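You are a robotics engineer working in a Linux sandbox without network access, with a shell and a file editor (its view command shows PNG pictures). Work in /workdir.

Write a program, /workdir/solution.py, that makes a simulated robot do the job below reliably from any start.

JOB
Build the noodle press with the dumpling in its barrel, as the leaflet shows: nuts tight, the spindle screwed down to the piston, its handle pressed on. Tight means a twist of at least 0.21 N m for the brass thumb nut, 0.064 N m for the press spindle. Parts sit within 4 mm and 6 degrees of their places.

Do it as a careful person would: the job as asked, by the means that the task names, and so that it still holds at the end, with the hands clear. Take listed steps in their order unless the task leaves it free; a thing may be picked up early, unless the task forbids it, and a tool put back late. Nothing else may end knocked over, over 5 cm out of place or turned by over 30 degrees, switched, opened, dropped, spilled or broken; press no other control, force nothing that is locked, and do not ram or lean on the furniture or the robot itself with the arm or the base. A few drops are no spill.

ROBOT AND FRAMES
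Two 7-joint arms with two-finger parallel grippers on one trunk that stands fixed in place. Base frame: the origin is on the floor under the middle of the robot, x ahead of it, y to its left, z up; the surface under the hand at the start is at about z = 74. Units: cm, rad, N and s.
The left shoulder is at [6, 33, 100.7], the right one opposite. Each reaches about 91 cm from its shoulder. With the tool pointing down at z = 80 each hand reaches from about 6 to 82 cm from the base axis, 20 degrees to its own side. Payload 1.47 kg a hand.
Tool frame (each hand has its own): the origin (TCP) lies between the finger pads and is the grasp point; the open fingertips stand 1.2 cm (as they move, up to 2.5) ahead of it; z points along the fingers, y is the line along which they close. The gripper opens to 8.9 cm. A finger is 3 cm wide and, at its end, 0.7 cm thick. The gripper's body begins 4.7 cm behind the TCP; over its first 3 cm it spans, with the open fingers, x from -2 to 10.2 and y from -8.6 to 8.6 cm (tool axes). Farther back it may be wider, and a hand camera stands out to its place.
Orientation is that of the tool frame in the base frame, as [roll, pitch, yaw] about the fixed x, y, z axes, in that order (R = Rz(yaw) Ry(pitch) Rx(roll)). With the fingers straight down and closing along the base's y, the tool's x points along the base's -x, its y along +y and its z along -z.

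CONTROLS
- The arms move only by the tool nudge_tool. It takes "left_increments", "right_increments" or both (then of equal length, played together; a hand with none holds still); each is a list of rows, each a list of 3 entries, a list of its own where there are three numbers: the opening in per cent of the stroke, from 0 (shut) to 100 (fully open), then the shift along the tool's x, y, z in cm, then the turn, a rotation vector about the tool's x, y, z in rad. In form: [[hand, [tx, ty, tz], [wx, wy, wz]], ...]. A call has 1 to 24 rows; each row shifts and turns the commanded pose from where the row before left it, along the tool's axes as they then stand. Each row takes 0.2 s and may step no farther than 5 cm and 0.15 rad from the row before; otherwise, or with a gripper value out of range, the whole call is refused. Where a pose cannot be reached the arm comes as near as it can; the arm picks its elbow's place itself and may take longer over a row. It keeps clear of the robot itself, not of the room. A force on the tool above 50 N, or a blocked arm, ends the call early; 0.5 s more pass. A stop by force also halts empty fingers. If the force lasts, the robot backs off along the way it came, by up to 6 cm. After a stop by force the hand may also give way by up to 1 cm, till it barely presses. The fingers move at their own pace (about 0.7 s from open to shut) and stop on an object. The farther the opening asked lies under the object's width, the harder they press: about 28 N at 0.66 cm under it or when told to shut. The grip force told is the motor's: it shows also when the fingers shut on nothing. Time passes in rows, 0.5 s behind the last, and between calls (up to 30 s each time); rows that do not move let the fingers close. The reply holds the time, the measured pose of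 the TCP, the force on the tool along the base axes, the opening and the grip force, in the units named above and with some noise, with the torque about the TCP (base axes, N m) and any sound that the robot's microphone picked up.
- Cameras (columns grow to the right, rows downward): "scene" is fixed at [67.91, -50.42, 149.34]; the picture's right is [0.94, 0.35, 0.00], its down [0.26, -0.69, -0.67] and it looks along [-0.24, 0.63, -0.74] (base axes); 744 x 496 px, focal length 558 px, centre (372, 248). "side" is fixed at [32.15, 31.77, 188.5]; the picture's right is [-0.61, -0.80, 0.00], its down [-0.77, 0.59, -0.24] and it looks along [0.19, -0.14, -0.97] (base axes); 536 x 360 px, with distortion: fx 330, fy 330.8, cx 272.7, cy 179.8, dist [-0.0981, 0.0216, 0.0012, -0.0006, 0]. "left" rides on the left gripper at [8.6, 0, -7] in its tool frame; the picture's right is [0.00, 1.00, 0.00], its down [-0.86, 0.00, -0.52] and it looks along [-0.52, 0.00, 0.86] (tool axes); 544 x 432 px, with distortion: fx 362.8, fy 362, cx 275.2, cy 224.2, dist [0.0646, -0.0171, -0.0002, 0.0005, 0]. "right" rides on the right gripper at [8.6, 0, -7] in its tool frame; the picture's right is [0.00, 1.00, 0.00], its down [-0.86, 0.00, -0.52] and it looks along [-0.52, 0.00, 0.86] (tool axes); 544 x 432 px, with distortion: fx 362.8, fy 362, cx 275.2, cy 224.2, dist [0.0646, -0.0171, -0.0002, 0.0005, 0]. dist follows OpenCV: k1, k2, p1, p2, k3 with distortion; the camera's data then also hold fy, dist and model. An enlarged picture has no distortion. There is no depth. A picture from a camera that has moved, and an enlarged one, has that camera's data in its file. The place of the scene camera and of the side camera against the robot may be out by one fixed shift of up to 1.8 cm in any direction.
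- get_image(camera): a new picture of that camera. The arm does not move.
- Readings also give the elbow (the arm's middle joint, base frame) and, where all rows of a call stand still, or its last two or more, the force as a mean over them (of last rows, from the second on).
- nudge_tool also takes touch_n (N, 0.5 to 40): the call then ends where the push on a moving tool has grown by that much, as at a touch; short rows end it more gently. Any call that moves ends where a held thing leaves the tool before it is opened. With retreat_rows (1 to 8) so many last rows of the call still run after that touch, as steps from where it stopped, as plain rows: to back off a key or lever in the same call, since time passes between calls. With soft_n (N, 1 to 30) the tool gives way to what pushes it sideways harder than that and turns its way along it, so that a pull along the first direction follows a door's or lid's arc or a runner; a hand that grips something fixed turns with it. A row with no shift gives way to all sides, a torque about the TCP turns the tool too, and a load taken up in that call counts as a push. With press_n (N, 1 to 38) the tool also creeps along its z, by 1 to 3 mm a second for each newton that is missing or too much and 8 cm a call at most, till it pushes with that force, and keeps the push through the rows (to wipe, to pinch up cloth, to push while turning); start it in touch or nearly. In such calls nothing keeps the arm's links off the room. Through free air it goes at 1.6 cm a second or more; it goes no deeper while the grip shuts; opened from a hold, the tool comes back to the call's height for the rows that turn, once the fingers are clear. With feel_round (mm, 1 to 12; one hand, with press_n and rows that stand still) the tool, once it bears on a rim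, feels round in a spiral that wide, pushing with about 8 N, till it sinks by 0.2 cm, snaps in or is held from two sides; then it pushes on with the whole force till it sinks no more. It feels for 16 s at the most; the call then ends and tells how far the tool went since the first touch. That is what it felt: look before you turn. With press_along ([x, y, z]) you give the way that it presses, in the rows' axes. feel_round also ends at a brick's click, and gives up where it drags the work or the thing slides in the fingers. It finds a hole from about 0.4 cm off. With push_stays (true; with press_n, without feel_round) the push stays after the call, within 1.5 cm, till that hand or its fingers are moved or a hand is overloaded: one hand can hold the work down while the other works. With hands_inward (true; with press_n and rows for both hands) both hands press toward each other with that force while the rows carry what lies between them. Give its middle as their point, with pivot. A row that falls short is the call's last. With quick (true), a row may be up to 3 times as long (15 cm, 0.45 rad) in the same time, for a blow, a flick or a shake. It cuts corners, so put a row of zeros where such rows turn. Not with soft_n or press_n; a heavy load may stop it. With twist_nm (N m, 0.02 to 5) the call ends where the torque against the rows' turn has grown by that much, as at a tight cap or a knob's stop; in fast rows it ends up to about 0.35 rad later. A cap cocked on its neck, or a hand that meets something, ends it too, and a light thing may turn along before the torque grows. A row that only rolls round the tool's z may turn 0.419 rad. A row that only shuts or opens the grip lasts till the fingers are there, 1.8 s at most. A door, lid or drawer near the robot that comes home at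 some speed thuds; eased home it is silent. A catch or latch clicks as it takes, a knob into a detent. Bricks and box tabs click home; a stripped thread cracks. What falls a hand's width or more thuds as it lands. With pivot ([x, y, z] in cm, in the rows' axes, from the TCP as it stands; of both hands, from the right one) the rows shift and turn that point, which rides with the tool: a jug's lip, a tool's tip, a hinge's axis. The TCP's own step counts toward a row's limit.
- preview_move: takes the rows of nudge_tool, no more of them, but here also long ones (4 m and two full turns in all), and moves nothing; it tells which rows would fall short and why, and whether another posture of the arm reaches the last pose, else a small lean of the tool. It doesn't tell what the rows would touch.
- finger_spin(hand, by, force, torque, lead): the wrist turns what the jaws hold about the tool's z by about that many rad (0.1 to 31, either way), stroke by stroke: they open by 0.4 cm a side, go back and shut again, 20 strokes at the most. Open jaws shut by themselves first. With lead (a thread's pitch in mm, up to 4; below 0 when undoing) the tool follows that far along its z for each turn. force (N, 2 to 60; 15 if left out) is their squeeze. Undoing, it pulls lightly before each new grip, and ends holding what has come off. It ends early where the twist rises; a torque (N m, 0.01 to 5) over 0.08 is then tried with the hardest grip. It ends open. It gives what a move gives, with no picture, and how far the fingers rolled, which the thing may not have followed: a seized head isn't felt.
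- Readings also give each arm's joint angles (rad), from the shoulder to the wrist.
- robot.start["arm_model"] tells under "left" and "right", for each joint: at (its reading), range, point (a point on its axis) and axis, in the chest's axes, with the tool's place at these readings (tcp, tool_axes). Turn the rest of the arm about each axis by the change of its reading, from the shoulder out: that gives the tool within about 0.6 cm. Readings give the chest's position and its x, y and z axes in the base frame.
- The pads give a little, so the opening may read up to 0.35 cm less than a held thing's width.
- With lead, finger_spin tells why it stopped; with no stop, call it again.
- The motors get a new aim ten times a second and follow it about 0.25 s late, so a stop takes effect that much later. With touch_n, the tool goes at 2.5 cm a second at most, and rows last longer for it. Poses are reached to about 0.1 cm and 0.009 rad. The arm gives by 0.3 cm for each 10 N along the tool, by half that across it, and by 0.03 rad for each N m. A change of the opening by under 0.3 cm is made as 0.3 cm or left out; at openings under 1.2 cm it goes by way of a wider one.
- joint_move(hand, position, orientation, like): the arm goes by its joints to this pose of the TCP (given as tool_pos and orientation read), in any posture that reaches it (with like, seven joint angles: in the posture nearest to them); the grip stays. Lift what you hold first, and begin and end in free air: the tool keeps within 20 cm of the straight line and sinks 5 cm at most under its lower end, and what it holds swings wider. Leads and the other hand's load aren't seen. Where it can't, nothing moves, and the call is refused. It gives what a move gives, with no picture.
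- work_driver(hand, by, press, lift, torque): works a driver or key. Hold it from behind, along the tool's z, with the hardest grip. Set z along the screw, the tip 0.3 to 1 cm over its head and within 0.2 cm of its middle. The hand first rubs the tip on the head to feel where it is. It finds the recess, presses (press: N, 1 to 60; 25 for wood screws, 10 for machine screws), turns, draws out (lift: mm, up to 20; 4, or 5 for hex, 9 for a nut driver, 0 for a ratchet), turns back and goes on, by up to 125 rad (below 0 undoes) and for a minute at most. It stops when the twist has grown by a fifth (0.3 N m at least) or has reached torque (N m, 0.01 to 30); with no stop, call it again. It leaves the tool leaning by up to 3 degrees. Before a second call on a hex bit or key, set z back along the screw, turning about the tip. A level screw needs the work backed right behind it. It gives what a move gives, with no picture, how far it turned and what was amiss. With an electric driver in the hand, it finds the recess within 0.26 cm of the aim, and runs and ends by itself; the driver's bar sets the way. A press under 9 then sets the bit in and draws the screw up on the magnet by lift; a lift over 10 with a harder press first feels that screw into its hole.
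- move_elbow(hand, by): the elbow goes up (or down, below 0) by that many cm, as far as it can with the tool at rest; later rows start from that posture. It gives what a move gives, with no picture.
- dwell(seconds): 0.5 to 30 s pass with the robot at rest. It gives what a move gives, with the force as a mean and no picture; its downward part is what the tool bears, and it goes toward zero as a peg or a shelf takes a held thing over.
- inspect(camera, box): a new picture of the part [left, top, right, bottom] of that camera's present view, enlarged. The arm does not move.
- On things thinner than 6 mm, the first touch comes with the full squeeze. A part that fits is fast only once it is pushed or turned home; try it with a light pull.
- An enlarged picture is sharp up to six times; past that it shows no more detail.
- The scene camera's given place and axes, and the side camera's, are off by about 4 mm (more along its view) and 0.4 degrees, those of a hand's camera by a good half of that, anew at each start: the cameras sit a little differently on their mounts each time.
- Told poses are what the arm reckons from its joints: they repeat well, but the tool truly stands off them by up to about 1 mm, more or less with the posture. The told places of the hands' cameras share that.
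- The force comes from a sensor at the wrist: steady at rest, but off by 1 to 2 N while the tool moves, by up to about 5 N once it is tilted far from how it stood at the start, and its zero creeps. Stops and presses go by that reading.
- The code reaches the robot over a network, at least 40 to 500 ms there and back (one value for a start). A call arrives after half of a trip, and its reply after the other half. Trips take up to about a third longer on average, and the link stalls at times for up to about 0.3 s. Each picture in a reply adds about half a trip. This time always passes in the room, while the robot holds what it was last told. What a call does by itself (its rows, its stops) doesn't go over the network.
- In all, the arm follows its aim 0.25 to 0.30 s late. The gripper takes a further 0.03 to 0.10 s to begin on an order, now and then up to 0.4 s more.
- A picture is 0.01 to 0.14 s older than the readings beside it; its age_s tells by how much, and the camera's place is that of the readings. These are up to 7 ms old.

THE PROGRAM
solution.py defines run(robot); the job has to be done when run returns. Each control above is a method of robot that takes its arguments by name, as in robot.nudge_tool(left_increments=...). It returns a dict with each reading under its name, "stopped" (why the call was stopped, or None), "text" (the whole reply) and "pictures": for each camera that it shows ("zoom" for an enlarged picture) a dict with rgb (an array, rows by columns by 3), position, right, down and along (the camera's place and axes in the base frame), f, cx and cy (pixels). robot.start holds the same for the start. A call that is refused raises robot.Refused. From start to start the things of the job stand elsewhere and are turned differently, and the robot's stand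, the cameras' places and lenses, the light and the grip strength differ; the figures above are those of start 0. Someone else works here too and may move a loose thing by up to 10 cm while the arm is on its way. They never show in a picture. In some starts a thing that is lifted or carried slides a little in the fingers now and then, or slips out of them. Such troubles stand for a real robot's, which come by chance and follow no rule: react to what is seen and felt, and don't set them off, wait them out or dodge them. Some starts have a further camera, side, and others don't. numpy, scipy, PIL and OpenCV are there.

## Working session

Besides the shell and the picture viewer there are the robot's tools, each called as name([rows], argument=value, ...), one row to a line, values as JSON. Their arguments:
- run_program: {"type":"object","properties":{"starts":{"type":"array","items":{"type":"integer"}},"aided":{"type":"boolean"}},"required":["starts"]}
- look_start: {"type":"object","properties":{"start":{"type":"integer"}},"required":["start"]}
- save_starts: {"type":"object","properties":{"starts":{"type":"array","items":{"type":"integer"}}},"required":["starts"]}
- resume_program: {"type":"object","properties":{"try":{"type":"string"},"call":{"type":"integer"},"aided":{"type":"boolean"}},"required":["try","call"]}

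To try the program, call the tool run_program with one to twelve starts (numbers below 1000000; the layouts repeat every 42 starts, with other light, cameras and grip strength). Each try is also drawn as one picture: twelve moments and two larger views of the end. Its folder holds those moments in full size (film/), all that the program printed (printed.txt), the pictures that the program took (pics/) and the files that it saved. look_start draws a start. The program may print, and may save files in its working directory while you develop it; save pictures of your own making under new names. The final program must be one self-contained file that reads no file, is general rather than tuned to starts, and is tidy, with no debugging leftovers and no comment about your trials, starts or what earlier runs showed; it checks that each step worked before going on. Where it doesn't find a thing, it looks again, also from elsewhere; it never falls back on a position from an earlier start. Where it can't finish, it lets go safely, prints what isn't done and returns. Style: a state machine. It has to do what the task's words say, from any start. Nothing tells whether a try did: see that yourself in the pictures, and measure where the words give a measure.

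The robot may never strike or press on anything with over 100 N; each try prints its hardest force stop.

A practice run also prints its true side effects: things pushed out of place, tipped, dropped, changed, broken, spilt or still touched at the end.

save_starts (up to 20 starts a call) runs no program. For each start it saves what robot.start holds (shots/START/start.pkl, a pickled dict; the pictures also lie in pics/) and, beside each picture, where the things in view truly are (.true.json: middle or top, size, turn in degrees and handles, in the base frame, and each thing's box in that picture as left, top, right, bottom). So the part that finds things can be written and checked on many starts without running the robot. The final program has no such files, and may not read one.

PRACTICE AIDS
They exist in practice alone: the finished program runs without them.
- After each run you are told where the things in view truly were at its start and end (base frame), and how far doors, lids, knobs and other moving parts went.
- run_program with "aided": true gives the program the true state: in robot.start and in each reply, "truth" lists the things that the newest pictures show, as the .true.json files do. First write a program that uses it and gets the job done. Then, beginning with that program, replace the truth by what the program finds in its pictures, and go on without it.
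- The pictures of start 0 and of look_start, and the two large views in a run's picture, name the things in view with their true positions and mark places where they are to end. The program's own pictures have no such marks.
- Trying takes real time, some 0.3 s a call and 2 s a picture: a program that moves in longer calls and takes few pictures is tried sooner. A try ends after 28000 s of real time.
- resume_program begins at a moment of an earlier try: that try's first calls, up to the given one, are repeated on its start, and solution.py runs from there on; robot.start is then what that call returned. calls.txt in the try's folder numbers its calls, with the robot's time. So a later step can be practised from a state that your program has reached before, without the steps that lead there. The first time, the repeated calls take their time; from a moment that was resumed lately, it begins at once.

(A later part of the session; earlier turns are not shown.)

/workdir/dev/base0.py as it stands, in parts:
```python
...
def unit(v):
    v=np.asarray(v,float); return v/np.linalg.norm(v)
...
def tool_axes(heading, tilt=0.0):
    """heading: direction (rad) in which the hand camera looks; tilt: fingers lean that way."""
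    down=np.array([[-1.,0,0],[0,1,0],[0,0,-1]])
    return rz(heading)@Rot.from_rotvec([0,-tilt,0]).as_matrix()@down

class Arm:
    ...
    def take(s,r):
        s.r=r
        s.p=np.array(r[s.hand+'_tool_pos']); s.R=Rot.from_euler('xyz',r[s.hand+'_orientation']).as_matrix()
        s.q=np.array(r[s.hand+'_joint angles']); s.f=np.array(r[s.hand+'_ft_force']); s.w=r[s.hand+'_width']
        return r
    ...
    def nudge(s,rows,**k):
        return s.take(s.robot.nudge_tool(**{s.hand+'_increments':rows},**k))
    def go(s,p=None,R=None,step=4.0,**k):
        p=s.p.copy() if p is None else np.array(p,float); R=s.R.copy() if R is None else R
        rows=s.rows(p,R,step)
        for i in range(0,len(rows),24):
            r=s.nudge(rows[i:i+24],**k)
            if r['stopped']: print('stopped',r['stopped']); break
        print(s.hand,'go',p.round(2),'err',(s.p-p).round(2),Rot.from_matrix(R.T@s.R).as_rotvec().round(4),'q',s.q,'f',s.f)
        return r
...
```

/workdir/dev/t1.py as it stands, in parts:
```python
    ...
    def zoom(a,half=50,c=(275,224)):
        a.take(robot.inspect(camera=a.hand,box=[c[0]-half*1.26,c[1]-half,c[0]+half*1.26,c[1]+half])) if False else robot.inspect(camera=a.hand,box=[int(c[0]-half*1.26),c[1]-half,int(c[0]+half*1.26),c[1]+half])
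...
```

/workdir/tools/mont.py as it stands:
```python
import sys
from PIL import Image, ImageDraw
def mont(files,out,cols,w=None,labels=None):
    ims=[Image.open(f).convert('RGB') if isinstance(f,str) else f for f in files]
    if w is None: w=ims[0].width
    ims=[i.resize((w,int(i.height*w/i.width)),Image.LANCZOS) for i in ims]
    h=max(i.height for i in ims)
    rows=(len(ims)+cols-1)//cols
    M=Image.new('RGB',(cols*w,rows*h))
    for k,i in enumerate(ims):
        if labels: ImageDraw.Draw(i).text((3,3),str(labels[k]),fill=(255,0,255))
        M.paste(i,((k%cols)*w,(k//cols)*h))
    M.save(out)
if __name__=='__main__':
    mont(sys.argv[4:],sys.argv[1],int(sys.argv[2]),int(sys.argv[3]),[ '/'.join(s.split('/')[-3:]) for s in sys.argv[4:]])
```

run_program(starts=[0], aided=true)

```text
start 0: the program ran to its end; ended at 31 s after 32 calls; force stops 0; side effects: none; picture: runs/006_start0/film.png
truly, at the start (base frame, cm): cast iron press foot middle [61.2, 25.0, 75.6], turned -90.0 degrees; catch dish middle [49.5, 48.2, 75.2], turned -94.0 degrees; three-cornered plate middle [52.4, 68.5, 74.8], turned -94.0 degrees; three-armed yoke middle [67.8, 67.3, 75.4], turned -94.0 degrees; press leg middle [72.2, 6.5, 84.4], turned -90.0 degrees; brass sleeve middle [62.7, 6.5, 79.1], turned -90.0 degrees; press leg middle [72.2, -1.0, 84.4], turned -90.0 degrees; brass sleeve middle [62.7, -1.0, 79.1], turned -90.0 degrees; press leg middle [72.2, -8.5, 84.4], turned -90.0 degrees; brass sleeve middle [62.7, -8.5, 79.1], turned -90.0 degrees; holed die cup middle [60.4, 46.3, 75.6], turned -94.0 degrees; press barrel middle [62.7, -18.0, 77.5], turned -90.0 degrees; rice dumpling middle [48.7, -18.0, 76.1], turned -90.0 degrees; press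 piston middle [54.2, -8.5, 77.0], turned -90.0 degrees; brass thumb nut middle [47.2, 6.5, 75.1], turned -90.0 degrees; brass thumb nut middle [47.2, -1.0, 75.1], turned -90.0 degrees
truly, at the end (base frame, cm): cast iron press foot middle [61.2, 25.0, 75.6], turned -90.0 degrees; catch dish middle [49.5, 48.2, 75.2], turned -94.0 degrees; three-cornered plate middle [52.4, 68.5, 74.8], turned -94.0 degrees; three-armed yoke middle [67.8, 67.3, 75.4], turned -94.0 degrees; press leg middle [72.2, 6.5, 84.4], turned -90.0 degrees; brass sleeve middle [62.7, 6.5, 79.1], turned -90.0 degrees; press leg middle [72.2, -1.0, 84.4], turned -90.0 degrees; brass sleeve middle [62.7, -1.0, 79.1], turned -90.0 degrees; press leg middle [72.2, -8.5, 84.4], turned -90.0 degrees; brass sleeve middle [62.7, -8.5, 79.1], turned -90.0 degrees; holed die cup middle [60.4, 46.3, 75.6], turned -94.0 degrees; press barrel middle [62.7, -18.0, 77.5], turned -90.0 degrees; rice dumpling middle [48.7, -18.0, 76.1], turned -90.0 degrees; press piston middle [54.2, -8.5, 77.0], turned -90.0 degrees; brass thumb nut middle [47.2, 6.5, 75.1], turned -90.0 degrees; brass thumb nut middle [47.2, -1.0, 75.1], turned -90.0 degrees
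left go [54.32 25.   94.18] err [ 0.02 -0.03 -0.02] [-0.0006  0.002  -0.0006] q [ 0.935  0.131 -0.801  2.004  0.108  1.051 -3.056] f [-0.3  0.4 -0.2]
left go [53.62 18.5  90.74] err [-0.02  0.04  0.02] [-0.0016  0.     -0.0016] q [ 0.977  0.202 -0.717  2.028  0.159  0.967 -2.96 ] f [0.1 0.8 0.3]
left go [44.68 48.2  90.46] err [ 0.08  0.   -0.16] [ 0.0056 -0.005   0.0036] q [ 1.073 -0.525 -1.351  2.311 -0.597  1.04  -3.061] f [-0.2 -0.5  0.5]
left go [55.58 46.3  90.86] err [-0.    0.05  0.  ] [-0.0016  0.004   0.0016] q [ 1.728 -0.679 -1.758  1.913 -0.726  1.194 -2.904] f [0.  0.3 0.3]
left go [47.58 68.5  90.06] err [ 0.3  -1.06 -0.09] [ 0.0016 -0.002  -0.0066] q [ 1.468 -1.585 -1.206  1.74  -1.52   1.93  -3.061] f [-0.1  0.3 -0.1]
left go [62.98 67.3  90.66] err [-12.96   0.28  -0.6 ] [ 0.0036 -0.002  -0.0176] q [ 1.56  -1.627 -1.162  1.662 -1.59   1.981 -3.06 ] f [-0.1 -0.2  0.3]
left go [64.18 45.   90.66] err [-0.04  0.   -0.07] [0.0016 0.004  0.0036] q [ 2.107 -1.541 -1.216  1.487 -1.567  1.929 -2.686] f [0.  0.  0.4]
right go [42.38 -8.5  90.36] err [-0.01 -0.07 -0.06] [0.0036 0.002  0.0016] q [ 1.607 -0.042 -1.009  2.26  -0.047  0.908 -2.512] f [ 0.4 -0.2 -0.1]
right go [ 43.88 -18.    91.36] err [-0.06  0.04  0.01] [-0.0036 -0.002  -0.0036] q [ 1.485 -0.3   -1.063  2.349 -0.318  0.962 -2.519] f [-0.2 -0.3 -0.6]
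right go [49.38 -8.5  92.26] err [ 0.18 -0.07  0.05] [-0.0004 -0.002   0.0006] q [ 1.532  0.291 -1.101  1.991  0.302  1.035 -2.85 ] f [ 0.6 -0.6  0. ]
right go [ 57.88 -18.    92.76] err [-0.09 -0.01  0.03] [-0.0004 -0.      0.0006] q [ 0.988  0.361 -0.801  1.815  0.29   1.087 -3.06 ] f [ 0.7 -0.6  0. ]
right go [58.92 -8.5  97.44] err [ 0.04  0.01 -0.08] [ 0.0016 -0.002   0.0016] q [ 1.016  0.485 -0.75   1.51   0.335  1.279 -2.915] f [ 0.2 -0.6  0. ]
right go [ 66.35 -18.    96.97] err [-0.09  0.17 -0.04] [ 0.0006  0.002  -0.0016] q [ 0.611  0.593 -0.532  1.292  0.295  1.335 -3.06 ] f [0.3 0.1 0. ]
right go [ 64.58  -8.5  105.82] err [ 0.04 -0.13  0.04] [ 0.0001 -0.      0.0015] q [ 0.871  0.372 -0.552  1.445  0.093  1.096 -2.793] f [ 0.2 -0.1  0.2]
right go [ 53.01 -18.    90.5 ] err [ 0.05  0.   -0.01] [-0.004  -0.002  -0.0005] q [ 0.853 -0.059 -0.616  2.475 -1.435  0.178 -1.548] f [0.6 0.4 0.1]
right go [49.23 -8.5  95.79] err [ 0.09 -0.01 -0.04] [0.003  0.007  0.0043] q [ 1.094 -0.176 -0.503  2.428 -1.091  0.501 -1.672] f [ 0.3  0.5 -0.1]
```

```bash
cd /workdir; ls runs/006_start0/pics/*zoom.png | wc -l; python3 tools/mont.py v/a.png 3 640 $(ls runs/006_start0/pics/*zoom.png | head -7); python3 tools/mont.py v/b.png 3 640 $(ls runs/006_start0/pics/*zoom.png | tail -9)
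```

```text
16
```

View /workdir/v/a.png

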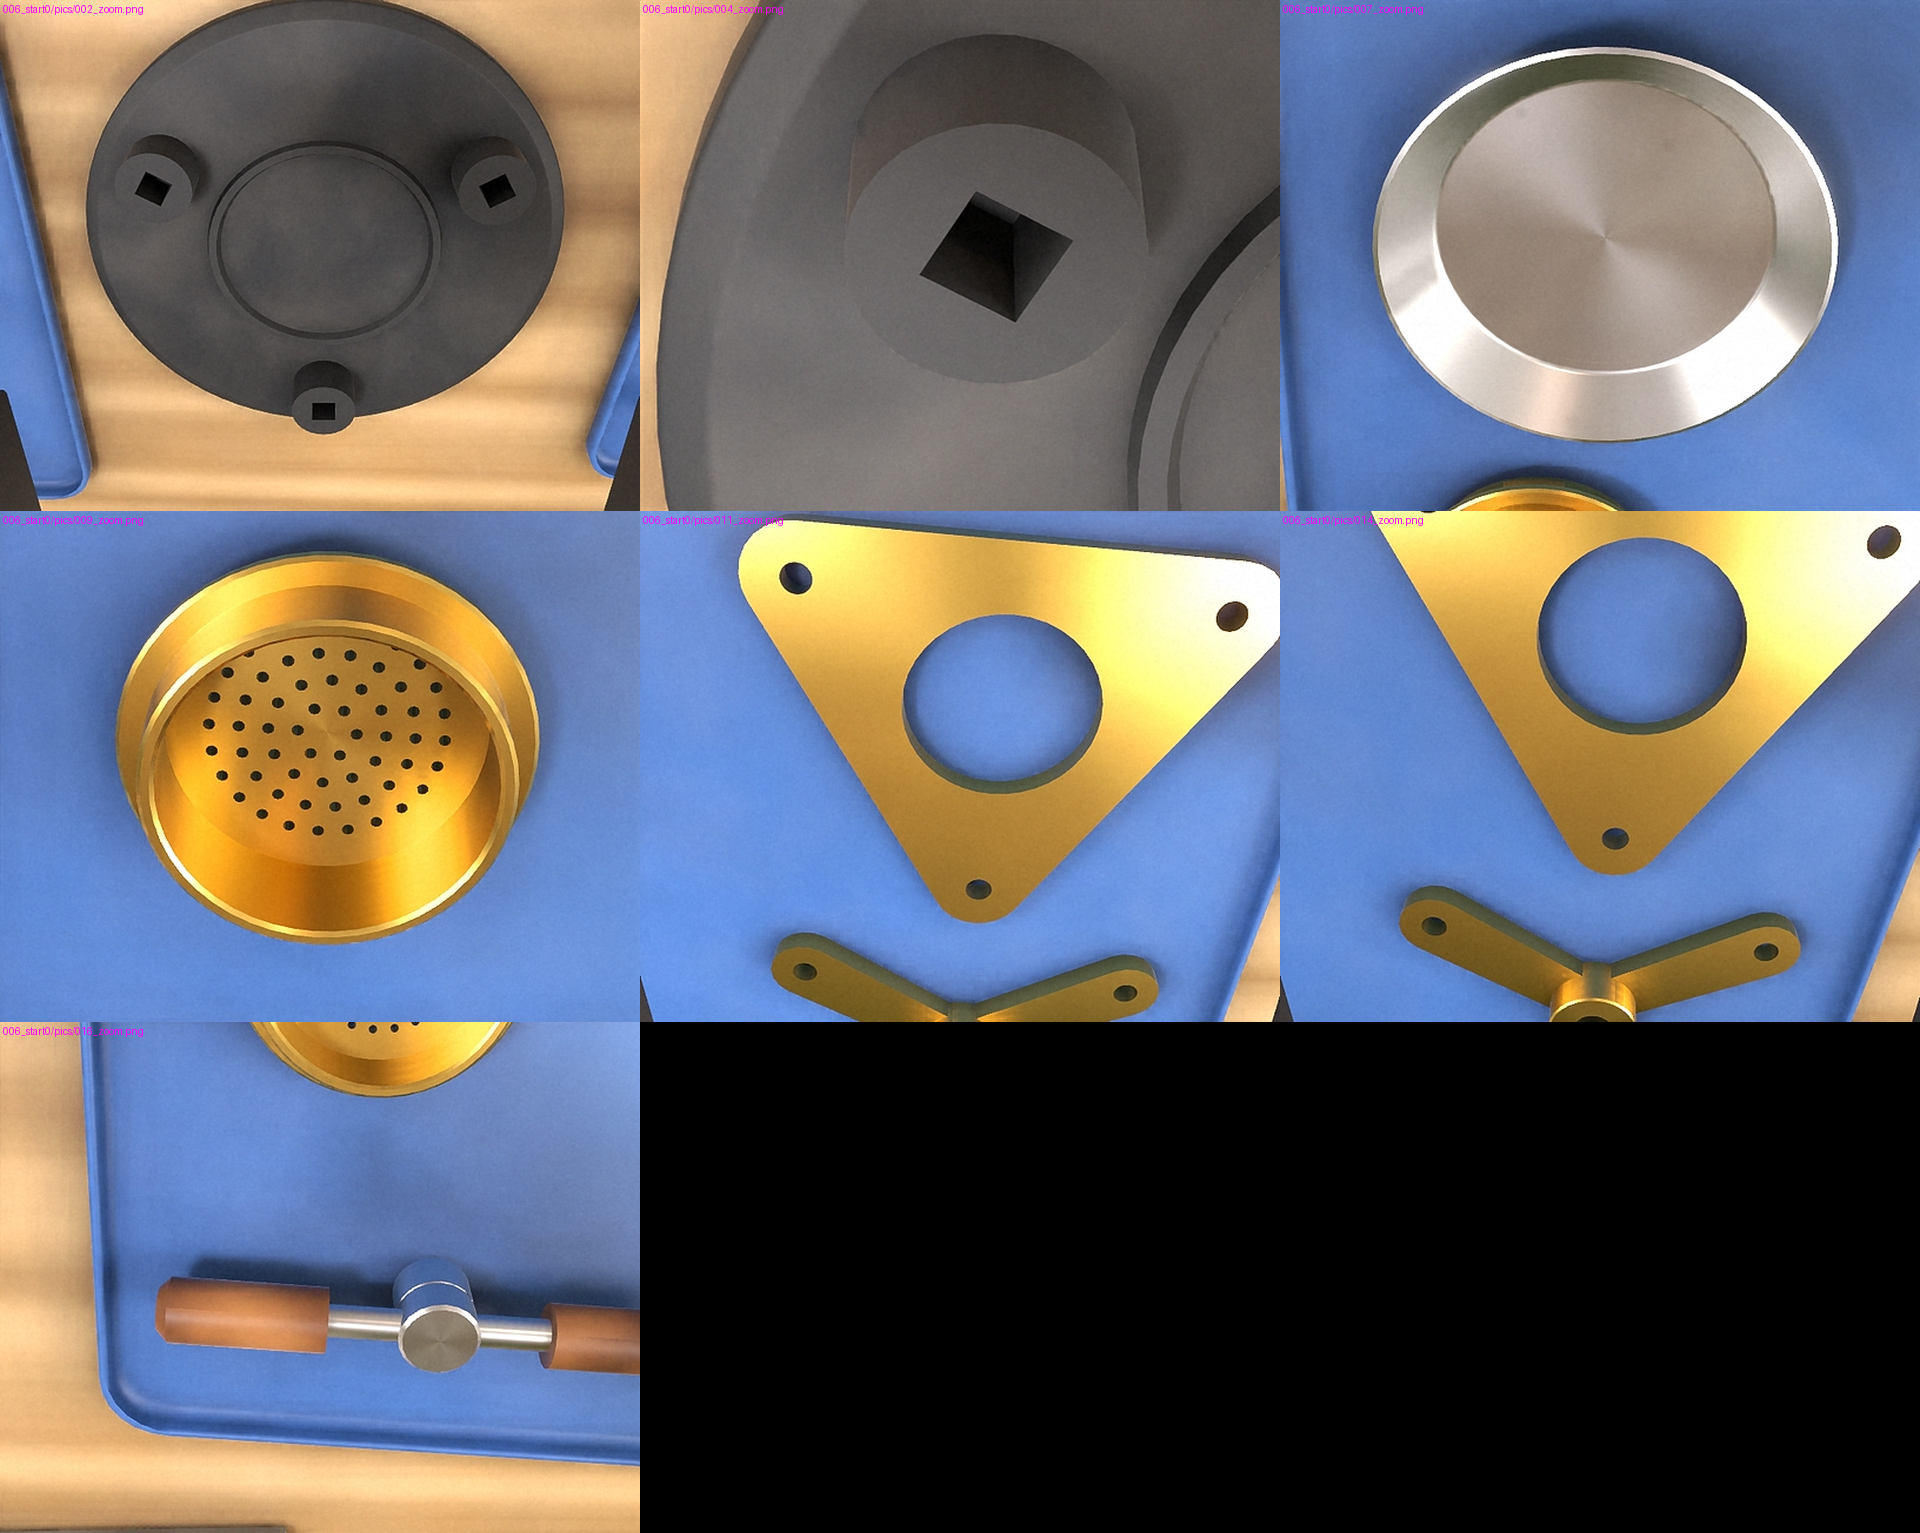

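View /workdir/v/b.png

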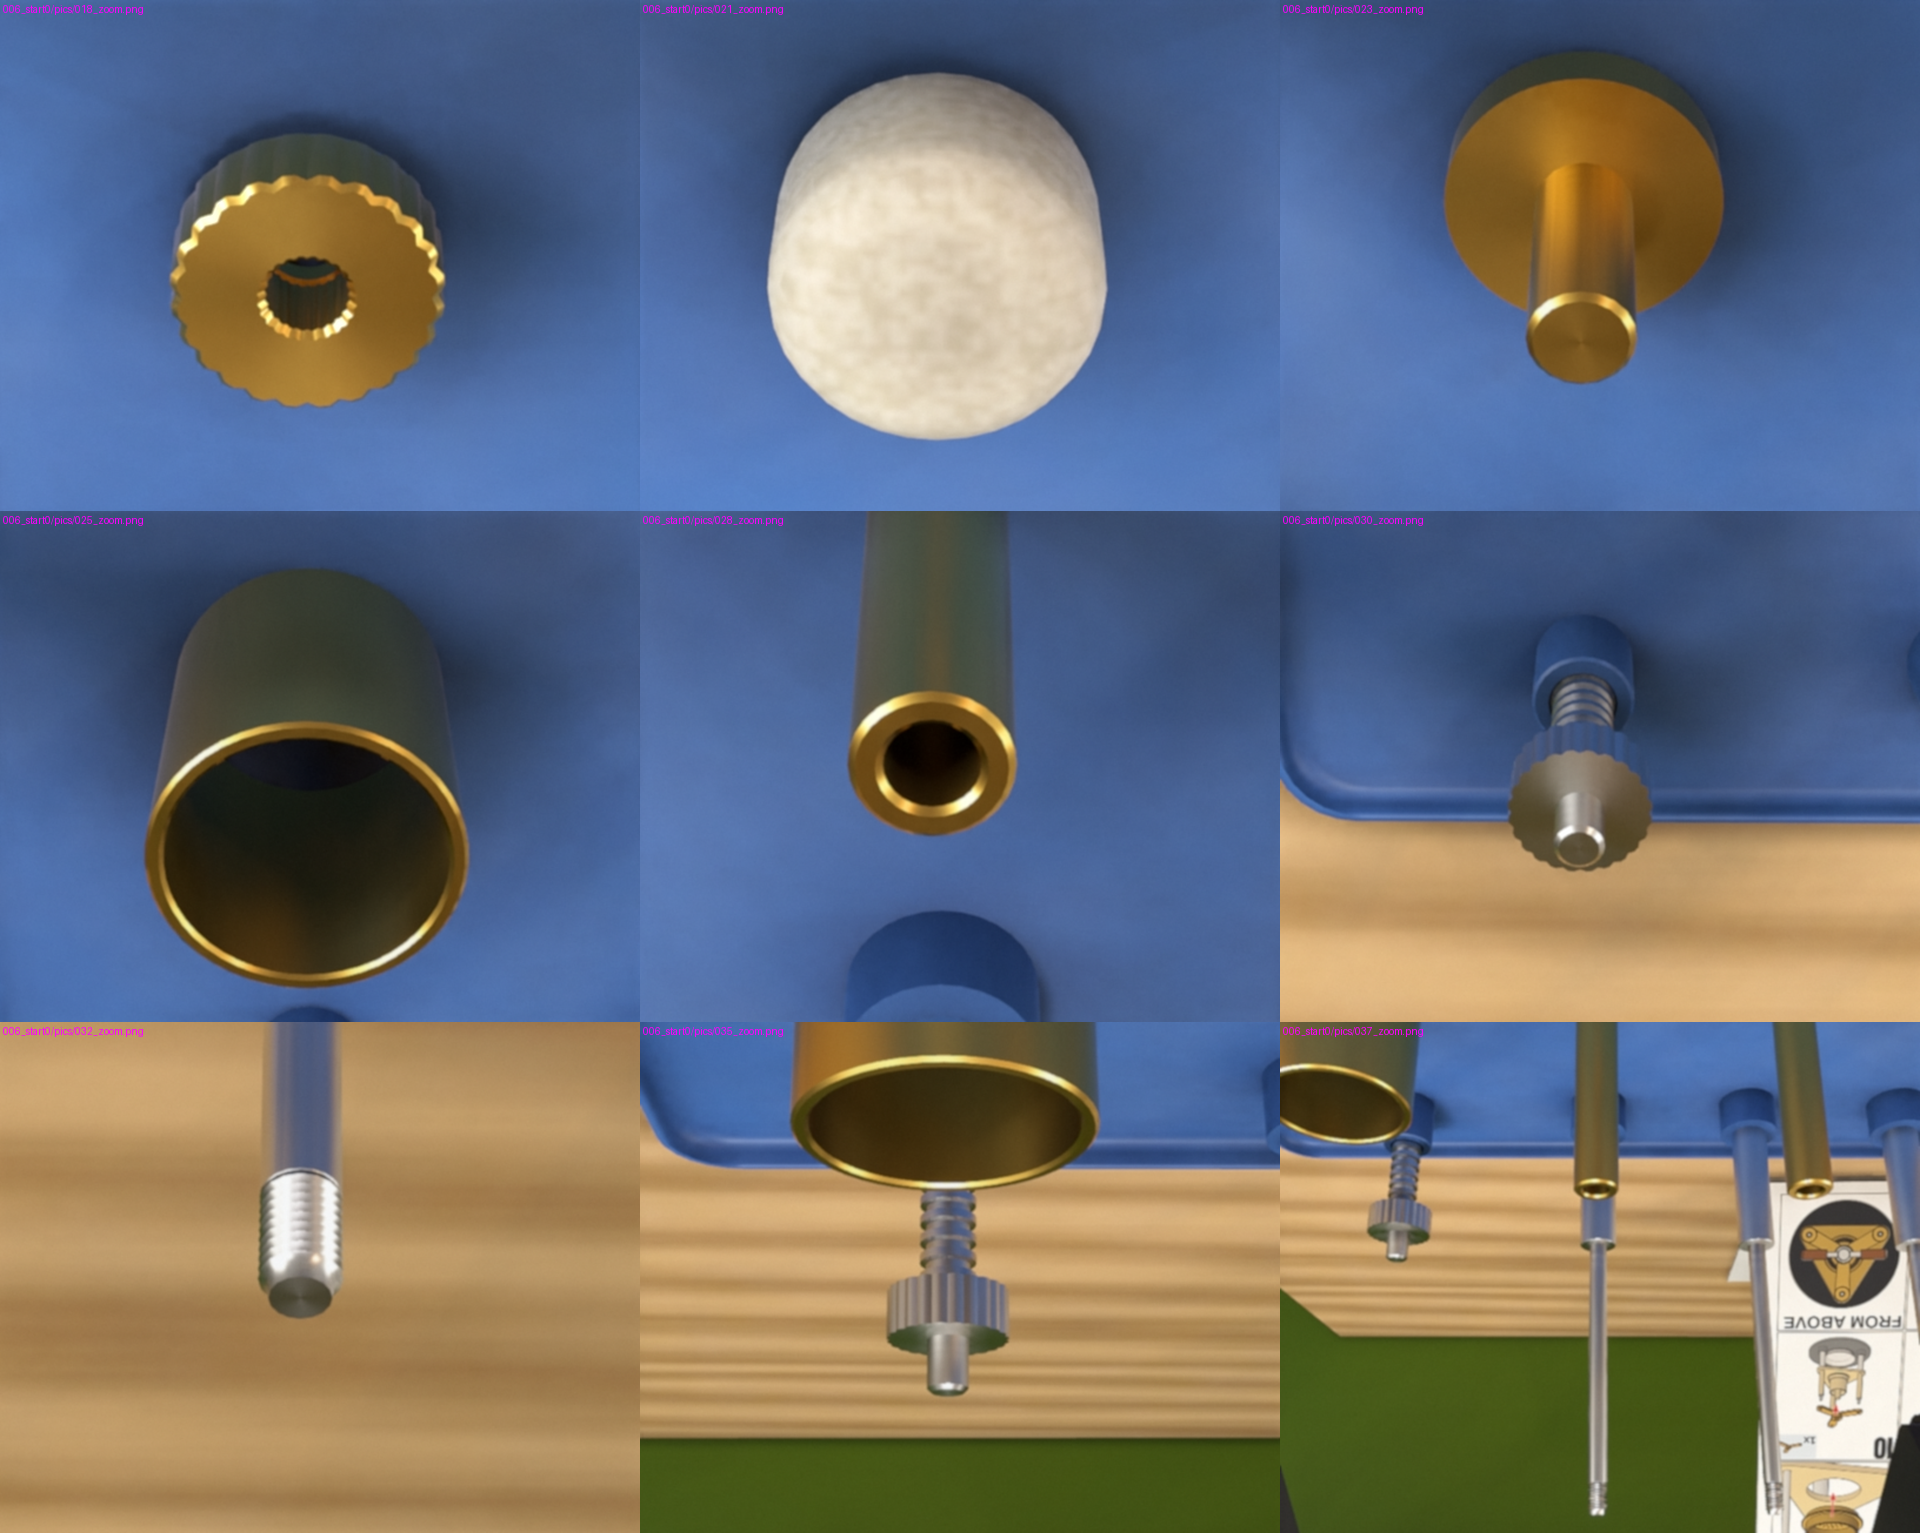

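```bash
cd /workdir; cat > tools/cam.py <<'E'
import json,numpy as np,cv2
from PIL import Image
def load(f):
    c=json.load(open(f.replace('.png','.json')))
    c['rgb']=np.array(Image.open(f).convert('RGB'))
    for k in('position','right','down','along'): c[k]=np.array(c[k])
    return c
def proj(c,P):
    d=np.asarray(P,float)-c['position']
    z=d@c['along']; x=d@c['right']/z; y=d@c['down']/z
    if 'dist' in c:
        k1,k2,p1,p2,k3=c['dist']; r2=x*x+y*y; g=1+k1*r2+k2*r2*r2
        x,y=x*g+2*p1*x*y+p2*(r2+2*x*x),y*g+p1*(r2+2*y*y)+2*p2*x*y
    return np.stack([c['f']*x+c['cx'],c.get('fy',c['f'])*y+c['cy']],-1)
def ray(c,u,v):
    return c['along']+c['right']*(u-c['cx'])/c['f']+c['down']*(v-c['cy'])/c['f']
def onz(c,u,v,z):
    r=ray(c,u,v); return c['position']+r*(z-c['position'][2])/r[2]
def onx(c,u,v,x):
    r=ray(c,u,v); return c['position']+r*(x-c['position'][0])/r[0]
def rect(c,o,a,b,half,n=600,grid=0.5):
    t=(np.arange(n)+.5-n/2)/n*2*half
    P=np.array(o)+t[None,:,None]*np.array(a)+t[:,None,None]*np.array(b)
    uv=proj(c,P).astype(np.float32)
    im=cv2.remap(c['rgb'],uv[...,0],uv[...,1],cv2.INTER_LINEAR)
    k=-int(half/grid)
    while k*grid<=half:
        p=int(round(k*grid/half*n/2+n/2))
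        L=14 if k%2==0 else 7
        cv2.line(im,(p,n//2-L//2),(p,n//2+L//2),(255,0,0),1); cv2.line(im,(n//2-L//2,p),(n//2+L//2,p),(255,0,0),1)
        k+=1
    return im
E
python3 - <<'E'
import sys,glob; sys.path.insert(0,'tools')
from cam import *
fs=sorted(glob.glob('runs/006_start0/pics/*zoom.png'))
C=[load(f) for f in fs]
s=544/640
def P(i,x,y,z,k=None):
    k=i if i<7 else i-7
    return onz(C[i],(x-640*(k%3))*s,(y-511*(k//3))*s,z)
def D(name,i,a,b,z):
    A,B=P(i,*a,z),P(i,*b,z); print(name,round(np.linalg.norm(A-B),3),((A+B)/2).round(2))
D('sock a',1,(976,191),(1073,240),77.2);D('sock b',1,(1073,240),(1016,321),77.2);D('sock c',1,(1016,321),(920,274),77.2);D('boss',1,(846,255),(1148,255),77.2)
D('sock-sock',0,(153,189),(497,190),77.2);D('sock-sock',0,(153,189),(323,411),77.2)
D('ring o',0,(208,243),(441,243),75.4);D('ring i',0,(217,243),(433,243),75.4)
D('foot',0,(86,210),(564,210),75)
D('dish',2,(1373,245),(1838,245),76.1);D('dish floor',2,(1437,227),(1776,227),74.5)
D('cup flange',3,(116,735),(539,735),75.3);D('cup rim o',3,(138,780),(521,780),76.8);D('cup rim i',3,(156,780),(501,780),76.8)
D('plate hole',4,(903,697),(1102,697),75.2);D('plate h',4,(779,577),(812,577),75.2);D('plate hh',4,(795,577),(1232,616),75.2)
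D('yoke h',5,(1421,926),(1447,926),75.2);D('yoke hh',5,(1434,926),(1766,952),75.2);D('yoke hub',5,(1550,1018),(1636,1018),76.4)
D('hub',6,(398,1340),(481,1340),77.5); D('hl',6,(160,1310),(440,1330),76.8)
D('nut',7,(171,290),(445,290),75.8);D('nut h',7,(267,296),(347,296),75.8)
D('dump',8,(768,290),(1107,290),77)
D('piston',9,(1444,200),(1724,200),75.4);D('stem',9,(1527,338),(1638,338),79.5)
D('barrel o',10,(145,855),(469,855),80.6);D('barrel i',10,(164,855),(452,855),80.6)
D('sleeve o',11,(849,765),(1017,765),83.9);D('sleeve i',11,(886,765),(979,765),83.9)
D('rod',13,(259,1240),(342,1240),93.6);D('rodtip',13,(269,1298),(332,1298),94.4)
def X(i,x,y,X0):
    k=i-7
    return onx(C[i],(x-640*(k%3))*s,(y-511*(k//3))*s,X0).round(2)
print('spindle',[X(14,*p,72.2) for p in[(888,1290),(1008,1290),(888,1338),(927,1385),(968,1385),(921,1230),(975,1230),(921,1207),(921,1249)]])
print('leg',[X(15,*p,72.2) for p in[(1581,1243),(1615,1243),(1589,1400),(1607,1400),(1598,1484),(1598,1513)]])
print([X(13,*p,72.2) for p in[(259,1190),(300,1298)]])
E
```

```text
sock a 1.053 [56.92 19.02 77.2 ]
sock b 1.042 [57.64 19.21 77.2 ]
sock c 1.054 [57.82 18.5  77.2 ]
boss 2.842 [57.35 18.77 77.2 ]
sock-sock 12.716 [57.32 25.02 77.2 ]
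sock-sock 12.672 [62.8  21.81 77.2 ]
ring o 9.668 [60.64 25.02 75.4 ]
ring i 8.962 [60.64 25.04 75.4 ]
foot 19.605 [59.31 25.03 75.  ]
dish 10.563 [48.68 48.17 76.1 ]
dish floor 8.2 [49.12 48.2  74.5 ]
cup flange 7.141 [59.89 46.29 75.3 ]
cup rim o 6.143 [59.87 46.32 76.8 ]
cup rim i 5.533 [59.87 46.3  76.8 ]
plate hole 6.201 [49.82 68.66 75.2 ]
plate h 0.946 [46.06 62.61 75.2 ]
plate hh 12.769 [46.6  68.95 75.2 ]
yoke h 0.981 [61.76 61.31 75.2 ]
yoke hh 12.719 [62.3  67.65 75.2 ]
yoke hub 3.335 [65.29 67.36 76.4 ]
hub 2.184 [69.46 48.04 77.5 ]
hl 7.55 [69.29 44.37 76.8 ]
nut 2.73 [47.2  -8.71 75.8 ]
nut h 0.798 [47.27 -8.72 75.8 ]
dump 4.177 [ 48.76 -18.21  77.  ]
piston 4.593 [54.27 -8.72 75.4 ]
stem 1.587 [54.25 -8.7  79.5 ]
barrel o 5.321 [ 62.62 -18.18  80.6 ]
barrel i 4.73 [ 62.62 -18.17  80.6 ]
sleeve o 1.58 [62.75 -8.68 83.9 ]
sleeve i 0.874 [62.75 -8.68 83.9 ]
rod 0.797 [72.43 -8.72 93.6 ]
rodtip 0.59 [72.37 -8.72 94.4 ]
spindle [array([ 72.2 , -19.67,  80.45]), array([ 72.2 , -16.77,  80.46]), array([ 72.2 , -19.65,  81.66]), array([ 72.2 , -18.71,  82.81]), array([ 72.2 , -17.75,  82.81]), array([ 72.2 , -18.88,  78.9 ]), array([ 72.2 , -17.56,  78.91]), array([ 72.2 , -18.89,  78.3 ]), array([ 72.2 , -18.88,  79.4 ])]
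leg [array([72.2 , -9.56, 82.15]), array([72.2 , -7.96, 82.16]), array([72.2 , -9.15, 89.59]), array([72.2 , -8.36, 89.6 ]), array([72.2 , -8.75, 93.18]), array([72.2 , -8.75, 94.36])]
[array([72.2 , -9.12, 93.16]), array([72.2 , -8.72, 94.55])]
```

```bash
cd /workdir; cat > tools/kin.py <<'E'
import numpy as np,pickle
from scipy.spatial.transform import Rotation as Rot
def rodr(a,t):
    K=np.array([[0,-a[2],a[1]],[a[2],0,-a[0]],[-a[1],a[0],0]])
    return np.eye(3)+np.sin(t)*K+(1-np.cos(t))*K@K
class Kin:
    def __init__(s,start,hand):
        m=start['arm_model'][hand]
        s.at=np.array(m['at']); s.lim=np.array(m['range']); c=np.array(start['chest position'])
        s.pt=np.array(m['point'])+c; s.ax=np.array(m['axis']); s.ax/=np.linalg.norm(s.ax,axis=1)[:,None]
        s.tcp=np.array(m['tcp'])+c; s.R=np.array(m['tool_axes']).T
    def fk(s,q):
        R=np.eye(3);t=np.zeros(3);P=[];A=[]
        for i in range(7):
            P.append(R@s.pt[i]+t);A.append(R@s.ax[i])
            Ri=rodr(s.ax[i],q[i]-s.at[i]); t=t+R@(s.pt[i]-Ri@s.pt[i]); R=R@Ri
        return R@s.tcp+t,R@s.R,np.array(P),np.array(A)
    def ik(s,p,R,q0,it=150,margin=0.03):
        q=np.array(q0,float)
        for _ in range(it):
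            x,Rx,P,A=s.fk(q)
            e=np.r_[(p-x)/30,Rot.from_matrix(R@Rx.T).as_rotvec()]
            if np.linalg.norm(e)<2e-4: return q,True
            J=np.r_[np.cross(A,x-P).T/30,A.T]
            free=np.ones(7)
            for k in range(3):
                Jf=J*free; dq=Jf.T@np.linalg.solve(Jf@Jf.T+1e-4*np.eye(6),e)
                dq*=min(1,0.25/np.abs(dq).max())
                bad=((q+dq>s.lim[:,1]-margin)&(dq>0))|((q+dq<s.lim[:,0]+margin)&(dq<0))
                if not bad.any():break
                free[bad]=0
            q=np.clip(q+dq,s.lim[:,0]+margin,s.lim[:,1]-margin)
        return q,False
E
python3 - <<'E'
import sys; sys.path.insert(0,'tools'); sys.path.insert(0,'dev')
from kin import *
from base0 import tool_axes
st=pickle.load(open('shots/0/start.pkl','rb'))
for h in('left','right'):
    k=Kin(st,h)
    x,R,P,A=k.fk(np.zeros(7)); print(h,x.round(2),R.round(2),P.round(2),A.round(2),sep='\n')
k=Kin(st,'left'); print(k.fk([1.56,-1.627,-1.162,1.662,-1.59,1.981,-3.06])[:2])
# reach vs z and tilt
for z in (76,85,95,100,105,110,115):
    print(z,[round(float(np.sqrt(64.7**2-(z+24.7*np.cos(t)-7.6*np.sin(t)-100.7)**2)+24.7*np.sin(t)+7.6*np.cos(t)),1) for t in np.radians([0,10,20,30,45,60,90])])
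E
```

```text
left
[ -4.1   33.03 188.95]
[[-1. -0. -0.]
 [ 0. -1.  0.]
 [-0.  0.  1.]]
[[  6.    33.02 100.71]
 [  6.    33.02 100.71]
 [  6.01  33.02 130.01]
 [ 11.25  33.02 130.01]
 [  3.5   33.03 164.26]
 [  3.5   33.03 164.26]
 [ -4.09  33.03 173.97]]
[[ 0.  0. -1.]
 [ 0.  1.  0.]
 [-0. -0. -1.]
 [-0.  1. -0.]
 [ 0. -0. -1.]
 [-0.  1. -0.]
 [ 0. -0. -1.]]
right
[ -4.11 -32.99 188.94]
[[-1. -0. -0.]
 [ 0. -1. -0.]
 [-0. -0.  1.]]
[[  6.   -32.98 100.71]
 [  6.   -32.98 100.71]
 [  6.   -32.98 130.01]
 [ 11.25 -32.98 130.01]
 [  3.5  -32.99 164.27]
 [  3.5  -32.99 164.27]
 [ -4.1  -32.99 173.96]]
[[ 0.  0.  1.]
 [ 0.  1.  0.]
 [ 0. -0.  1.]
 [ 0.  1.  0.]
 [-0. -0.  1.]
 [-0.  1.  0.]
 [-0. -0.  1.]]
(array([50.00546658, 67.60476207, 90.03209486]), array([[-0.99986259, -0.01652339,  0.00152396],
       [-0.0165264 ,  0.9998611 , -0.00222032],
       [-0.00148696, -0.00224534, -0.99999674]]))
76 [72.3, 76.5, 80.2, 83.2, 86.3, 87.1, 80.8]
85 [71.7, 76.1, 80.1, 83.6, 87.4, 89.1, 85.1]
95 [69.4, 74.1, 78.5, 82.5, 87.2, 89.9, 88.0]
100 [67.7, 72.5, 77.1, 81.4, 86.5, 89.7, 88.9]
105 [65.4, 70.4, 75.3, 79.8, 85.4, 89.1, 89.3]
110 [62.6, 67.8, 73.0, 77.8, 83.9, 88.1, 89.4]
115 [59.2, 64.6, 70.1, 75.2, 81.9, 86.7, 89.1]
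```

```bash
cd /workdir; cat > dev/t2.py <<'E'
def look_axes(along, down):
    """tool axes so that the hand camera looks along `along`"""
    a=unit(along); d=np.array(down,float); d=unit(d-a*(d@a)); r=np.cross(d,a)
    Ct=np.array([[0,1,0],[-0.856,0,-0.516],[-0.516,0,0.856]]).T
    return np.c_[r,d,a]@Ct.T
def run(robot):
    L=Arm(robot,'left'); Rr=Arm(robot,'right')
    L.go([42,15,100],tool_axes(-np.pi/2))
    L.go([42,15,100],tool_axes(-np.pi+0.01))
    R=look_axes([0,1,0],[0,0,1])
    cam=np.array([44,-25,107.])
    Rr.go([40,-20,107],tool_axes(np.pi/2))
    Rr.go(cam-R@np.array([8.6,0,-7]),R)
    robot.get_image(camera='right')
    def z(): robot.inspect(camera='right',box=[125,104,425,344])
    z()
    L.go([42,15,100],tool_axes(-np.pi/2)); z()
    L.open=68; L.nudge([[68,[0,0,0],[0,0,0]]]); print(L.w); z()
    L.open=23; L.nudge([[23,[0,0,0],[0,0,0]]]); print(L.w); z()
    L.go([42,15,100],tool_axes(-np.pi+0.01)); z()
    L.go([42,15,100],tool_axes(-np.pi*1.5+0.01)); z()
    robot.get_image(camera='left')
    # accumulation of commands
    for i in range(6):
        r=L.nudge([[23,[0.02,0,0],[0,0,0]]]); print(L.p,r['left_orientation'],r['clock'])
    for i in range(4):
        r=L.nudge([[23,[0.0,0,0],[0,0,0]]]); print(L.p,r['left_orientation'],r['clock'])
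    for i in range(4):
        r=L.nudge([[23,[0,0,3*(-1)**i],[0,0,0]]]); print(L.p,r['left_orientation'],r['clock'])
        r=L.take(robot.dwell(seconds=1)); print('  ',L.p,r['left_orientation'],r['clock'])
    for i in range(4):
        r=L.nudge([[23,[3*(-1)**i,0,0],[0,0,0]]]); print(L.p,r['left_orientation'],r['clock'])
        r=L.take(robot.dwell(seconds=1)); print('  ',L.p,r['left_orientation'],r['clock'])
    print(r['text']); print({k:v for k,v in r.items() if k not in('text','truth')})
E
cat dev/base0.py dev/t2.py > solution.py
```

```text
(no output)
```

run_program(starts=[0], aided=true)

```text
start 0: the program ran to its end; ended at 48 s after 43 calls; force stops 0; side effects: none; picture: runs/007_start0/film.png
truly, at the start (base frame, cm): cast iron press foot middle [61.2, 25.0, 75.6], turned -90.0 degrees; catch dish middle [49.5, 48.2, 75.2], turned -94.0 degrees; three-cornered plate middle [52.4, 68.5, 74.8], turned -94.0 degrees; three-armed yoke middle [67.8, 67.3, 75.4], turned -94.0 degrees; press leg middle [72.2, 6.5, 84.4], turned -90.0 degrees; brass sleeve middle [62.7, 6.5, 79.1], turned -90.0 degrees; press leg middle [72.2, -1.0, 84.4], turned -90.0 degrees; brass sleeve middle [62.7, -1.0, 79.1], turned -90.0 degrees; press leg middle [72.2, -8.5, 84.4], turned -90.0 degrees; brass sleeve middle [62.7, -8.5, 79.1], turned -90.0 degrees; holed die cup middle [60.4, 46.3, 75.6], turned -94.0 degrees; press barrel middle [62.7, -18.0, 77.5], turned -90.0 degrees; rice dumpling middle [48.7, -18.0, 76.1], turned -90.0 degrees; press piston middle [54.2, -8.5, 77.0], turned -90.0 degrees; brass thumb nut middle [47.2, 6.5, 75.1], turned -90.0 degrees; brass thumb nut middle [47.2, -1.0, 75.1], turned -90.0 degrees
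truly, at the end (base frame, cm): cast iron press foot middle [61.2, 25.0, 75.6], turned -90.0 degrees; catch dish middle [49.5, 48.2, 75.2], turned -94.0 degrees; three-cornered plate middle [52.4, 68.5, 74.8], turned -94.0 degrees; three-armed yoke middle [67.8, 67.3, 75.4], turned -94.0 degrees; press leg middle [72.2, 6.5, 84.4], turned -90.0 degrees; brass sleeve middle [62.7, 6.5, 79.1], turned -90.0 degrees; press leg middle [72.2, -1.0, 84.4], turned -90.0 degrees; brass sleeve middle [62.7, -1.0, 79.1], turned -90.0 degrees; press leg middle [72.2, -8.5, 84.4], turned -90.0 degrees; brass sleeve middle [62.7, -8.5, 79.1], turned -90.0 degrees; holed die cup middle [60.4, 46.3, 75.6], turned -94.0 degrees; press barrel middle [62.7, -18.0, 77.5], turned -90.0 degrees; rice dumpling middle [48.7, -18.0, 76.1], turned -90.0 degrees; press piston middle [54.2, -8.5, 77.0], turned -90.0 degrees; brass thumb nut middle [47.2, 6.5, 75.1], turned -90.0 degrees; brass thumb nut middle [47.2, -1.0, 75.1], turned -90.0 degrees
.02 14.82 99.98] [-3.142, 0.002, -1.555] 28.5
[41.91 14.81 96.93] [3.14, 0.002, -1.555] 29.3
   [41.92 14.82 96.95] [-3.142, 0.002, -1.555] 30.9
[41.97 14.87 99.95] [-3.142, 0.002, -1.555] 31.8
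   [41.97 14.87 99.95] [-3.142, 0.002, -1.555] 33.4
[41.92 14.8  97.  ] [3.14, 0.002, -1.555] 34.2
   [41.95 14.83 97.  ] [-3.142, 0.002, -1.555] 35.8
[41.99 14.88 99.96] [-3.142, 0.0, -1.555] 36.7
   [41.95 14.84 99.97] [-3.142, 0.002, -1.555] 38.3
[42.05 11.89 99.95] [3.14, 0.002, -1.553] 39.1
   [42.01 11.9  99.94] [-3.142, 0.002, -1.555] 40.7
[41.96 14.85 99.95] [-3.141, -0.002, -1.557] 41.5
   [41.96 14.84 99.95] [-3.141, 0.002, -1.555] 43.2
[41.99 11.81 99.95] [3.14, 0.0, -1.56] 44.0
   [41.97 11.83 99.95] [3.14, -0.002, -1.56] 45.6
[41.91 14.84 99.98] [3.141, -0.003, -1.562] 46.4
   [41.93 14.82 99.97] [3.14, -0.002, -1.562] 48.0
clock: 48.0
left_tool_pos: [41.93, 14.82, 99.97]
left_orientation: [3.14, -0.002, -1.562]
left_ft_force: [0.4, -0.1, -0.2]
left_mean force: [0.34, 0.08, -0.04]
left_ft_torque: [0.01, 0.06, 0.0]
left_width: 2.09
left_gripper_force: 0.0
left_joint angles: [2.365, -1.478, -0.963, 2.075, -1.161, 2.04, -0.134]
left_elbow: [29.62, 50.21, 106.38]
right_tool_pos: [41.02, -18.64, 107.95]
right_orientation: [-3.138, 0.26, -1.569]
right_ft_force: [0.5, -0.1, 0.0]
right_mean force: [0.46, -0.02, 0.03]
right_ft_torque: [0.02, 0.08, 0.02]
right_width: 8.89
right_gripper_force: 0.0
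right_joint angles: [2.976, -1.916, -0.164, 1.972, -1.391, 2.721, -3.063]
right_elbow: [35.1, -37.01, 95.7]
chest position: [0.0, 0.02, 100.71]
chest axes: [[1.0, 0.0, 0.0], [0.0, 1.0, 0.0], [0.0, 0.0, 1.0]]
{'stopped': None, 'clock': 48.0, 'left_tool_pos': [41.93, 14.82, 99.97], 'left_orientation': [3.14, -0.002, -1.562], 'left_ft_force': [0.4, -0.1, -0.2], 'left_mean force': [0.34, 0.08, -0.04], 'left_ft_torque': [0.01, 0.06, 0.0], 'left_width': 2.09, 'left_gripper_force': 0.0, 'left_joint angles': [2.365, -1.478, -0.963, 2.075, -1.161, 2.04, -0.134], 'left_elbow': [29.62, 50.21, 106.38], 'right_tool_pos': [41.02, -18.64, 107.95], 'right_orientation': [-3.138, 0.26, -1.569], 'right_ft_force': [0.5, -0.1, 0.0], 'right_mean force': [0.46, -0.02, 0.03], 'right_ft_torque': [0.02, 0.08, 0.02], 'right_width': 8.89, 'right_gripper_force': 0.0, 'right_joint angles': [2.976, -1.916, -0.164, 1.972, -1.391, 2.721, -3.063], 'right_elbow': [35.1, -37.01, 95.7], 'chest position': [0.0, 0.02, 100.71], 'chest axes': [[1.0, 0.0, 0.0], [0.0, 1.0, 0.0], [0.0, 0.0, 1.0]], 'pictures': {}}
```

```bash
cd /workdir; cat runs/007_start0/printed.txt | head -40; python3 - <<'E'
import sys,glob; sys.path.insert(0,'tools')
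from cam import *
from mont import mont
fs=sorted(glob.glob('runs/007_start0/pics/*zoom.png'))
ims=[]
for f in fs:
    c=load(f)
    im=rect(c,[42,15,108],[1,0,0],[0,0,-1],13,n=650,grid=1)
    for k in range(-12,13,2):
        p=int(k/13*325+325)
        im[p,::4]=(0,255,255); im[::4,p]=(0,255,255)
    ims.append(Image.fromarray(im))
mont(ims,'v/a.png',3,650)
E
```

```text
left go [ 42.  15. 100.] err [0.2  0.34 0.38] [-0.0015  0.0021 -0.0732] q [ 2.885 -1.946 -0.501  2.025 -1.513  2.677 -3.061] f [ 0.  -0.2  0.6]
left go [ 42.  15. 100.] err [0.2  0.33 0.37] [ 4.000e-04  2.800e-03 -1.634e+00] q [ 2.883 -1.946 -0.503  2.025 -1.511  2.677 -3.061] f [0.  0.  0.3]
right go [ 40. -20. 107.] err [-0.02 -0.05 -0.1 ] [-0.0016 -0.007  -0.0038] q [ 2.761 -1.754 -0.459  1.943 -1.237  2.656 -3.065] f [ 0.1 -1.  -0.2]
right go [ 44.   -14.57 110.75] err [-2.96 -4.01 -2.79] [ 4.000e-04  7.643e-01 -2.100e-03] q [ 2.979 -1.918 -0.162  1.972 -1.393  2.721 -3.065] f [ 0.3 -0.2  0.1]
left go [ 42.  15. 100.] err [0.2  0.34 0.37] [-0.0016  0.0001 -0.0732] q [ 2.883 -1.946 -0.503  2.025 -1.511  2.677 -3.061] f [-0.2  0.   0.2]
6.08
2.09
left go [ 42.  15. 100.] err [0.2  0.34 0.37] [-1.200e-03  1.300e-03 -1.634e+00] q [ 2.883 -1.946 -0.503  2.025 -1.511  2.677 -3.061] f [-0.2  0.1  0.3]
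left go [ 42.  15. 100.] err [-0.03 -0.08 -0.01] [-0.0004  0.     -0.0078] q [ 2.361 -1.475 -0.965  2.075 -1.159  2.039 -0.129] f [ 0.  -0.1  0.2]
[41.97 14.93 99.98] [-3.142, 0.0, -1.555] 21.0
[41.97 14.93 99.98] [-3.142, 0.002, -1.555] 21.9
[41.97 14.93 99.98] [-3.142, 0.002, -1.555] 22.7
[41.97 14.93 99.98] [-3.142, 0.002, -1.555] 23.5
[41.97 14.93 99.98] [-3.142, 0.002, -1.555] 24.4
[42.02 14.81 99.98] [-3.142, 0.002, -1.555] 25.2
[42.02 14.82 99.98] [-3.142, 0.002, -1.555] 26.0
[42.02 14.82 99.98] [-3.142, 0.002, -1.555] 26.8
[42.02 14.82 99.98] [-3.142, 0.002, -1.555] 27.7
[42.02 14.82 99.98] [-3.142, 0.002, -1.555] 28.5
[41.91 14.81 96.93] [3.14, 0.002, -1.555] 29.3
   [41.92 14.82 96.95] [-3.142, 0.002, -1.555] 30.9
[41.97 14.87 99.95] [-3.142, 0.002, -1.555] 31.8
   [41.97 14.87 99.95] [-3.142, 0.002, -1.555] 33.4
[41.92 14.8  97.  ] [3.14, 0.002, -1.555] 34.2
   [41.95 14.83 97.  ] [-3.142, 0.002, -1.555] 35.8
[41.99 14.88 99.96] [-3.142, 0.0, -1.555] 36.7
   [41.95 14.84 99.97] [-3.142, 0.002, -1.555] 38.3
[42.05 11.89 99.95] [3.14, 0.002, -1.553] 39.1
   [42.01 11.9  99.94] [-3.142, 0.002, -1.555] 40.7
[41.96 14.85 99.95] [-3.141, -0.002, -1.557] 41.5
   [41.96 14.84 99.95] [-3.141, 0.002, -1.555] 43.2
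[41.99 11.81 99.95] [3.14, 0.0, -1.56] 44.0
   [41.97 11.83 99.95] [3.14, -0.002, -1.56] 45.6
[41.91 14.84 99.98] [3.141, -0.003, -1.562] 46.4
   [41.93 14.82 99.97] [3.14, -0.002, -1.562] 48.0
clock: 48.0
left_tool_pos: [41.93, 14.82, 99.97]
left_orientation: [3.14, -0.002, -1.562]
left_ft_force: [0.4, -0.1, -0.2]
left_mean force: [0.34, 0.08, -0.04]
```

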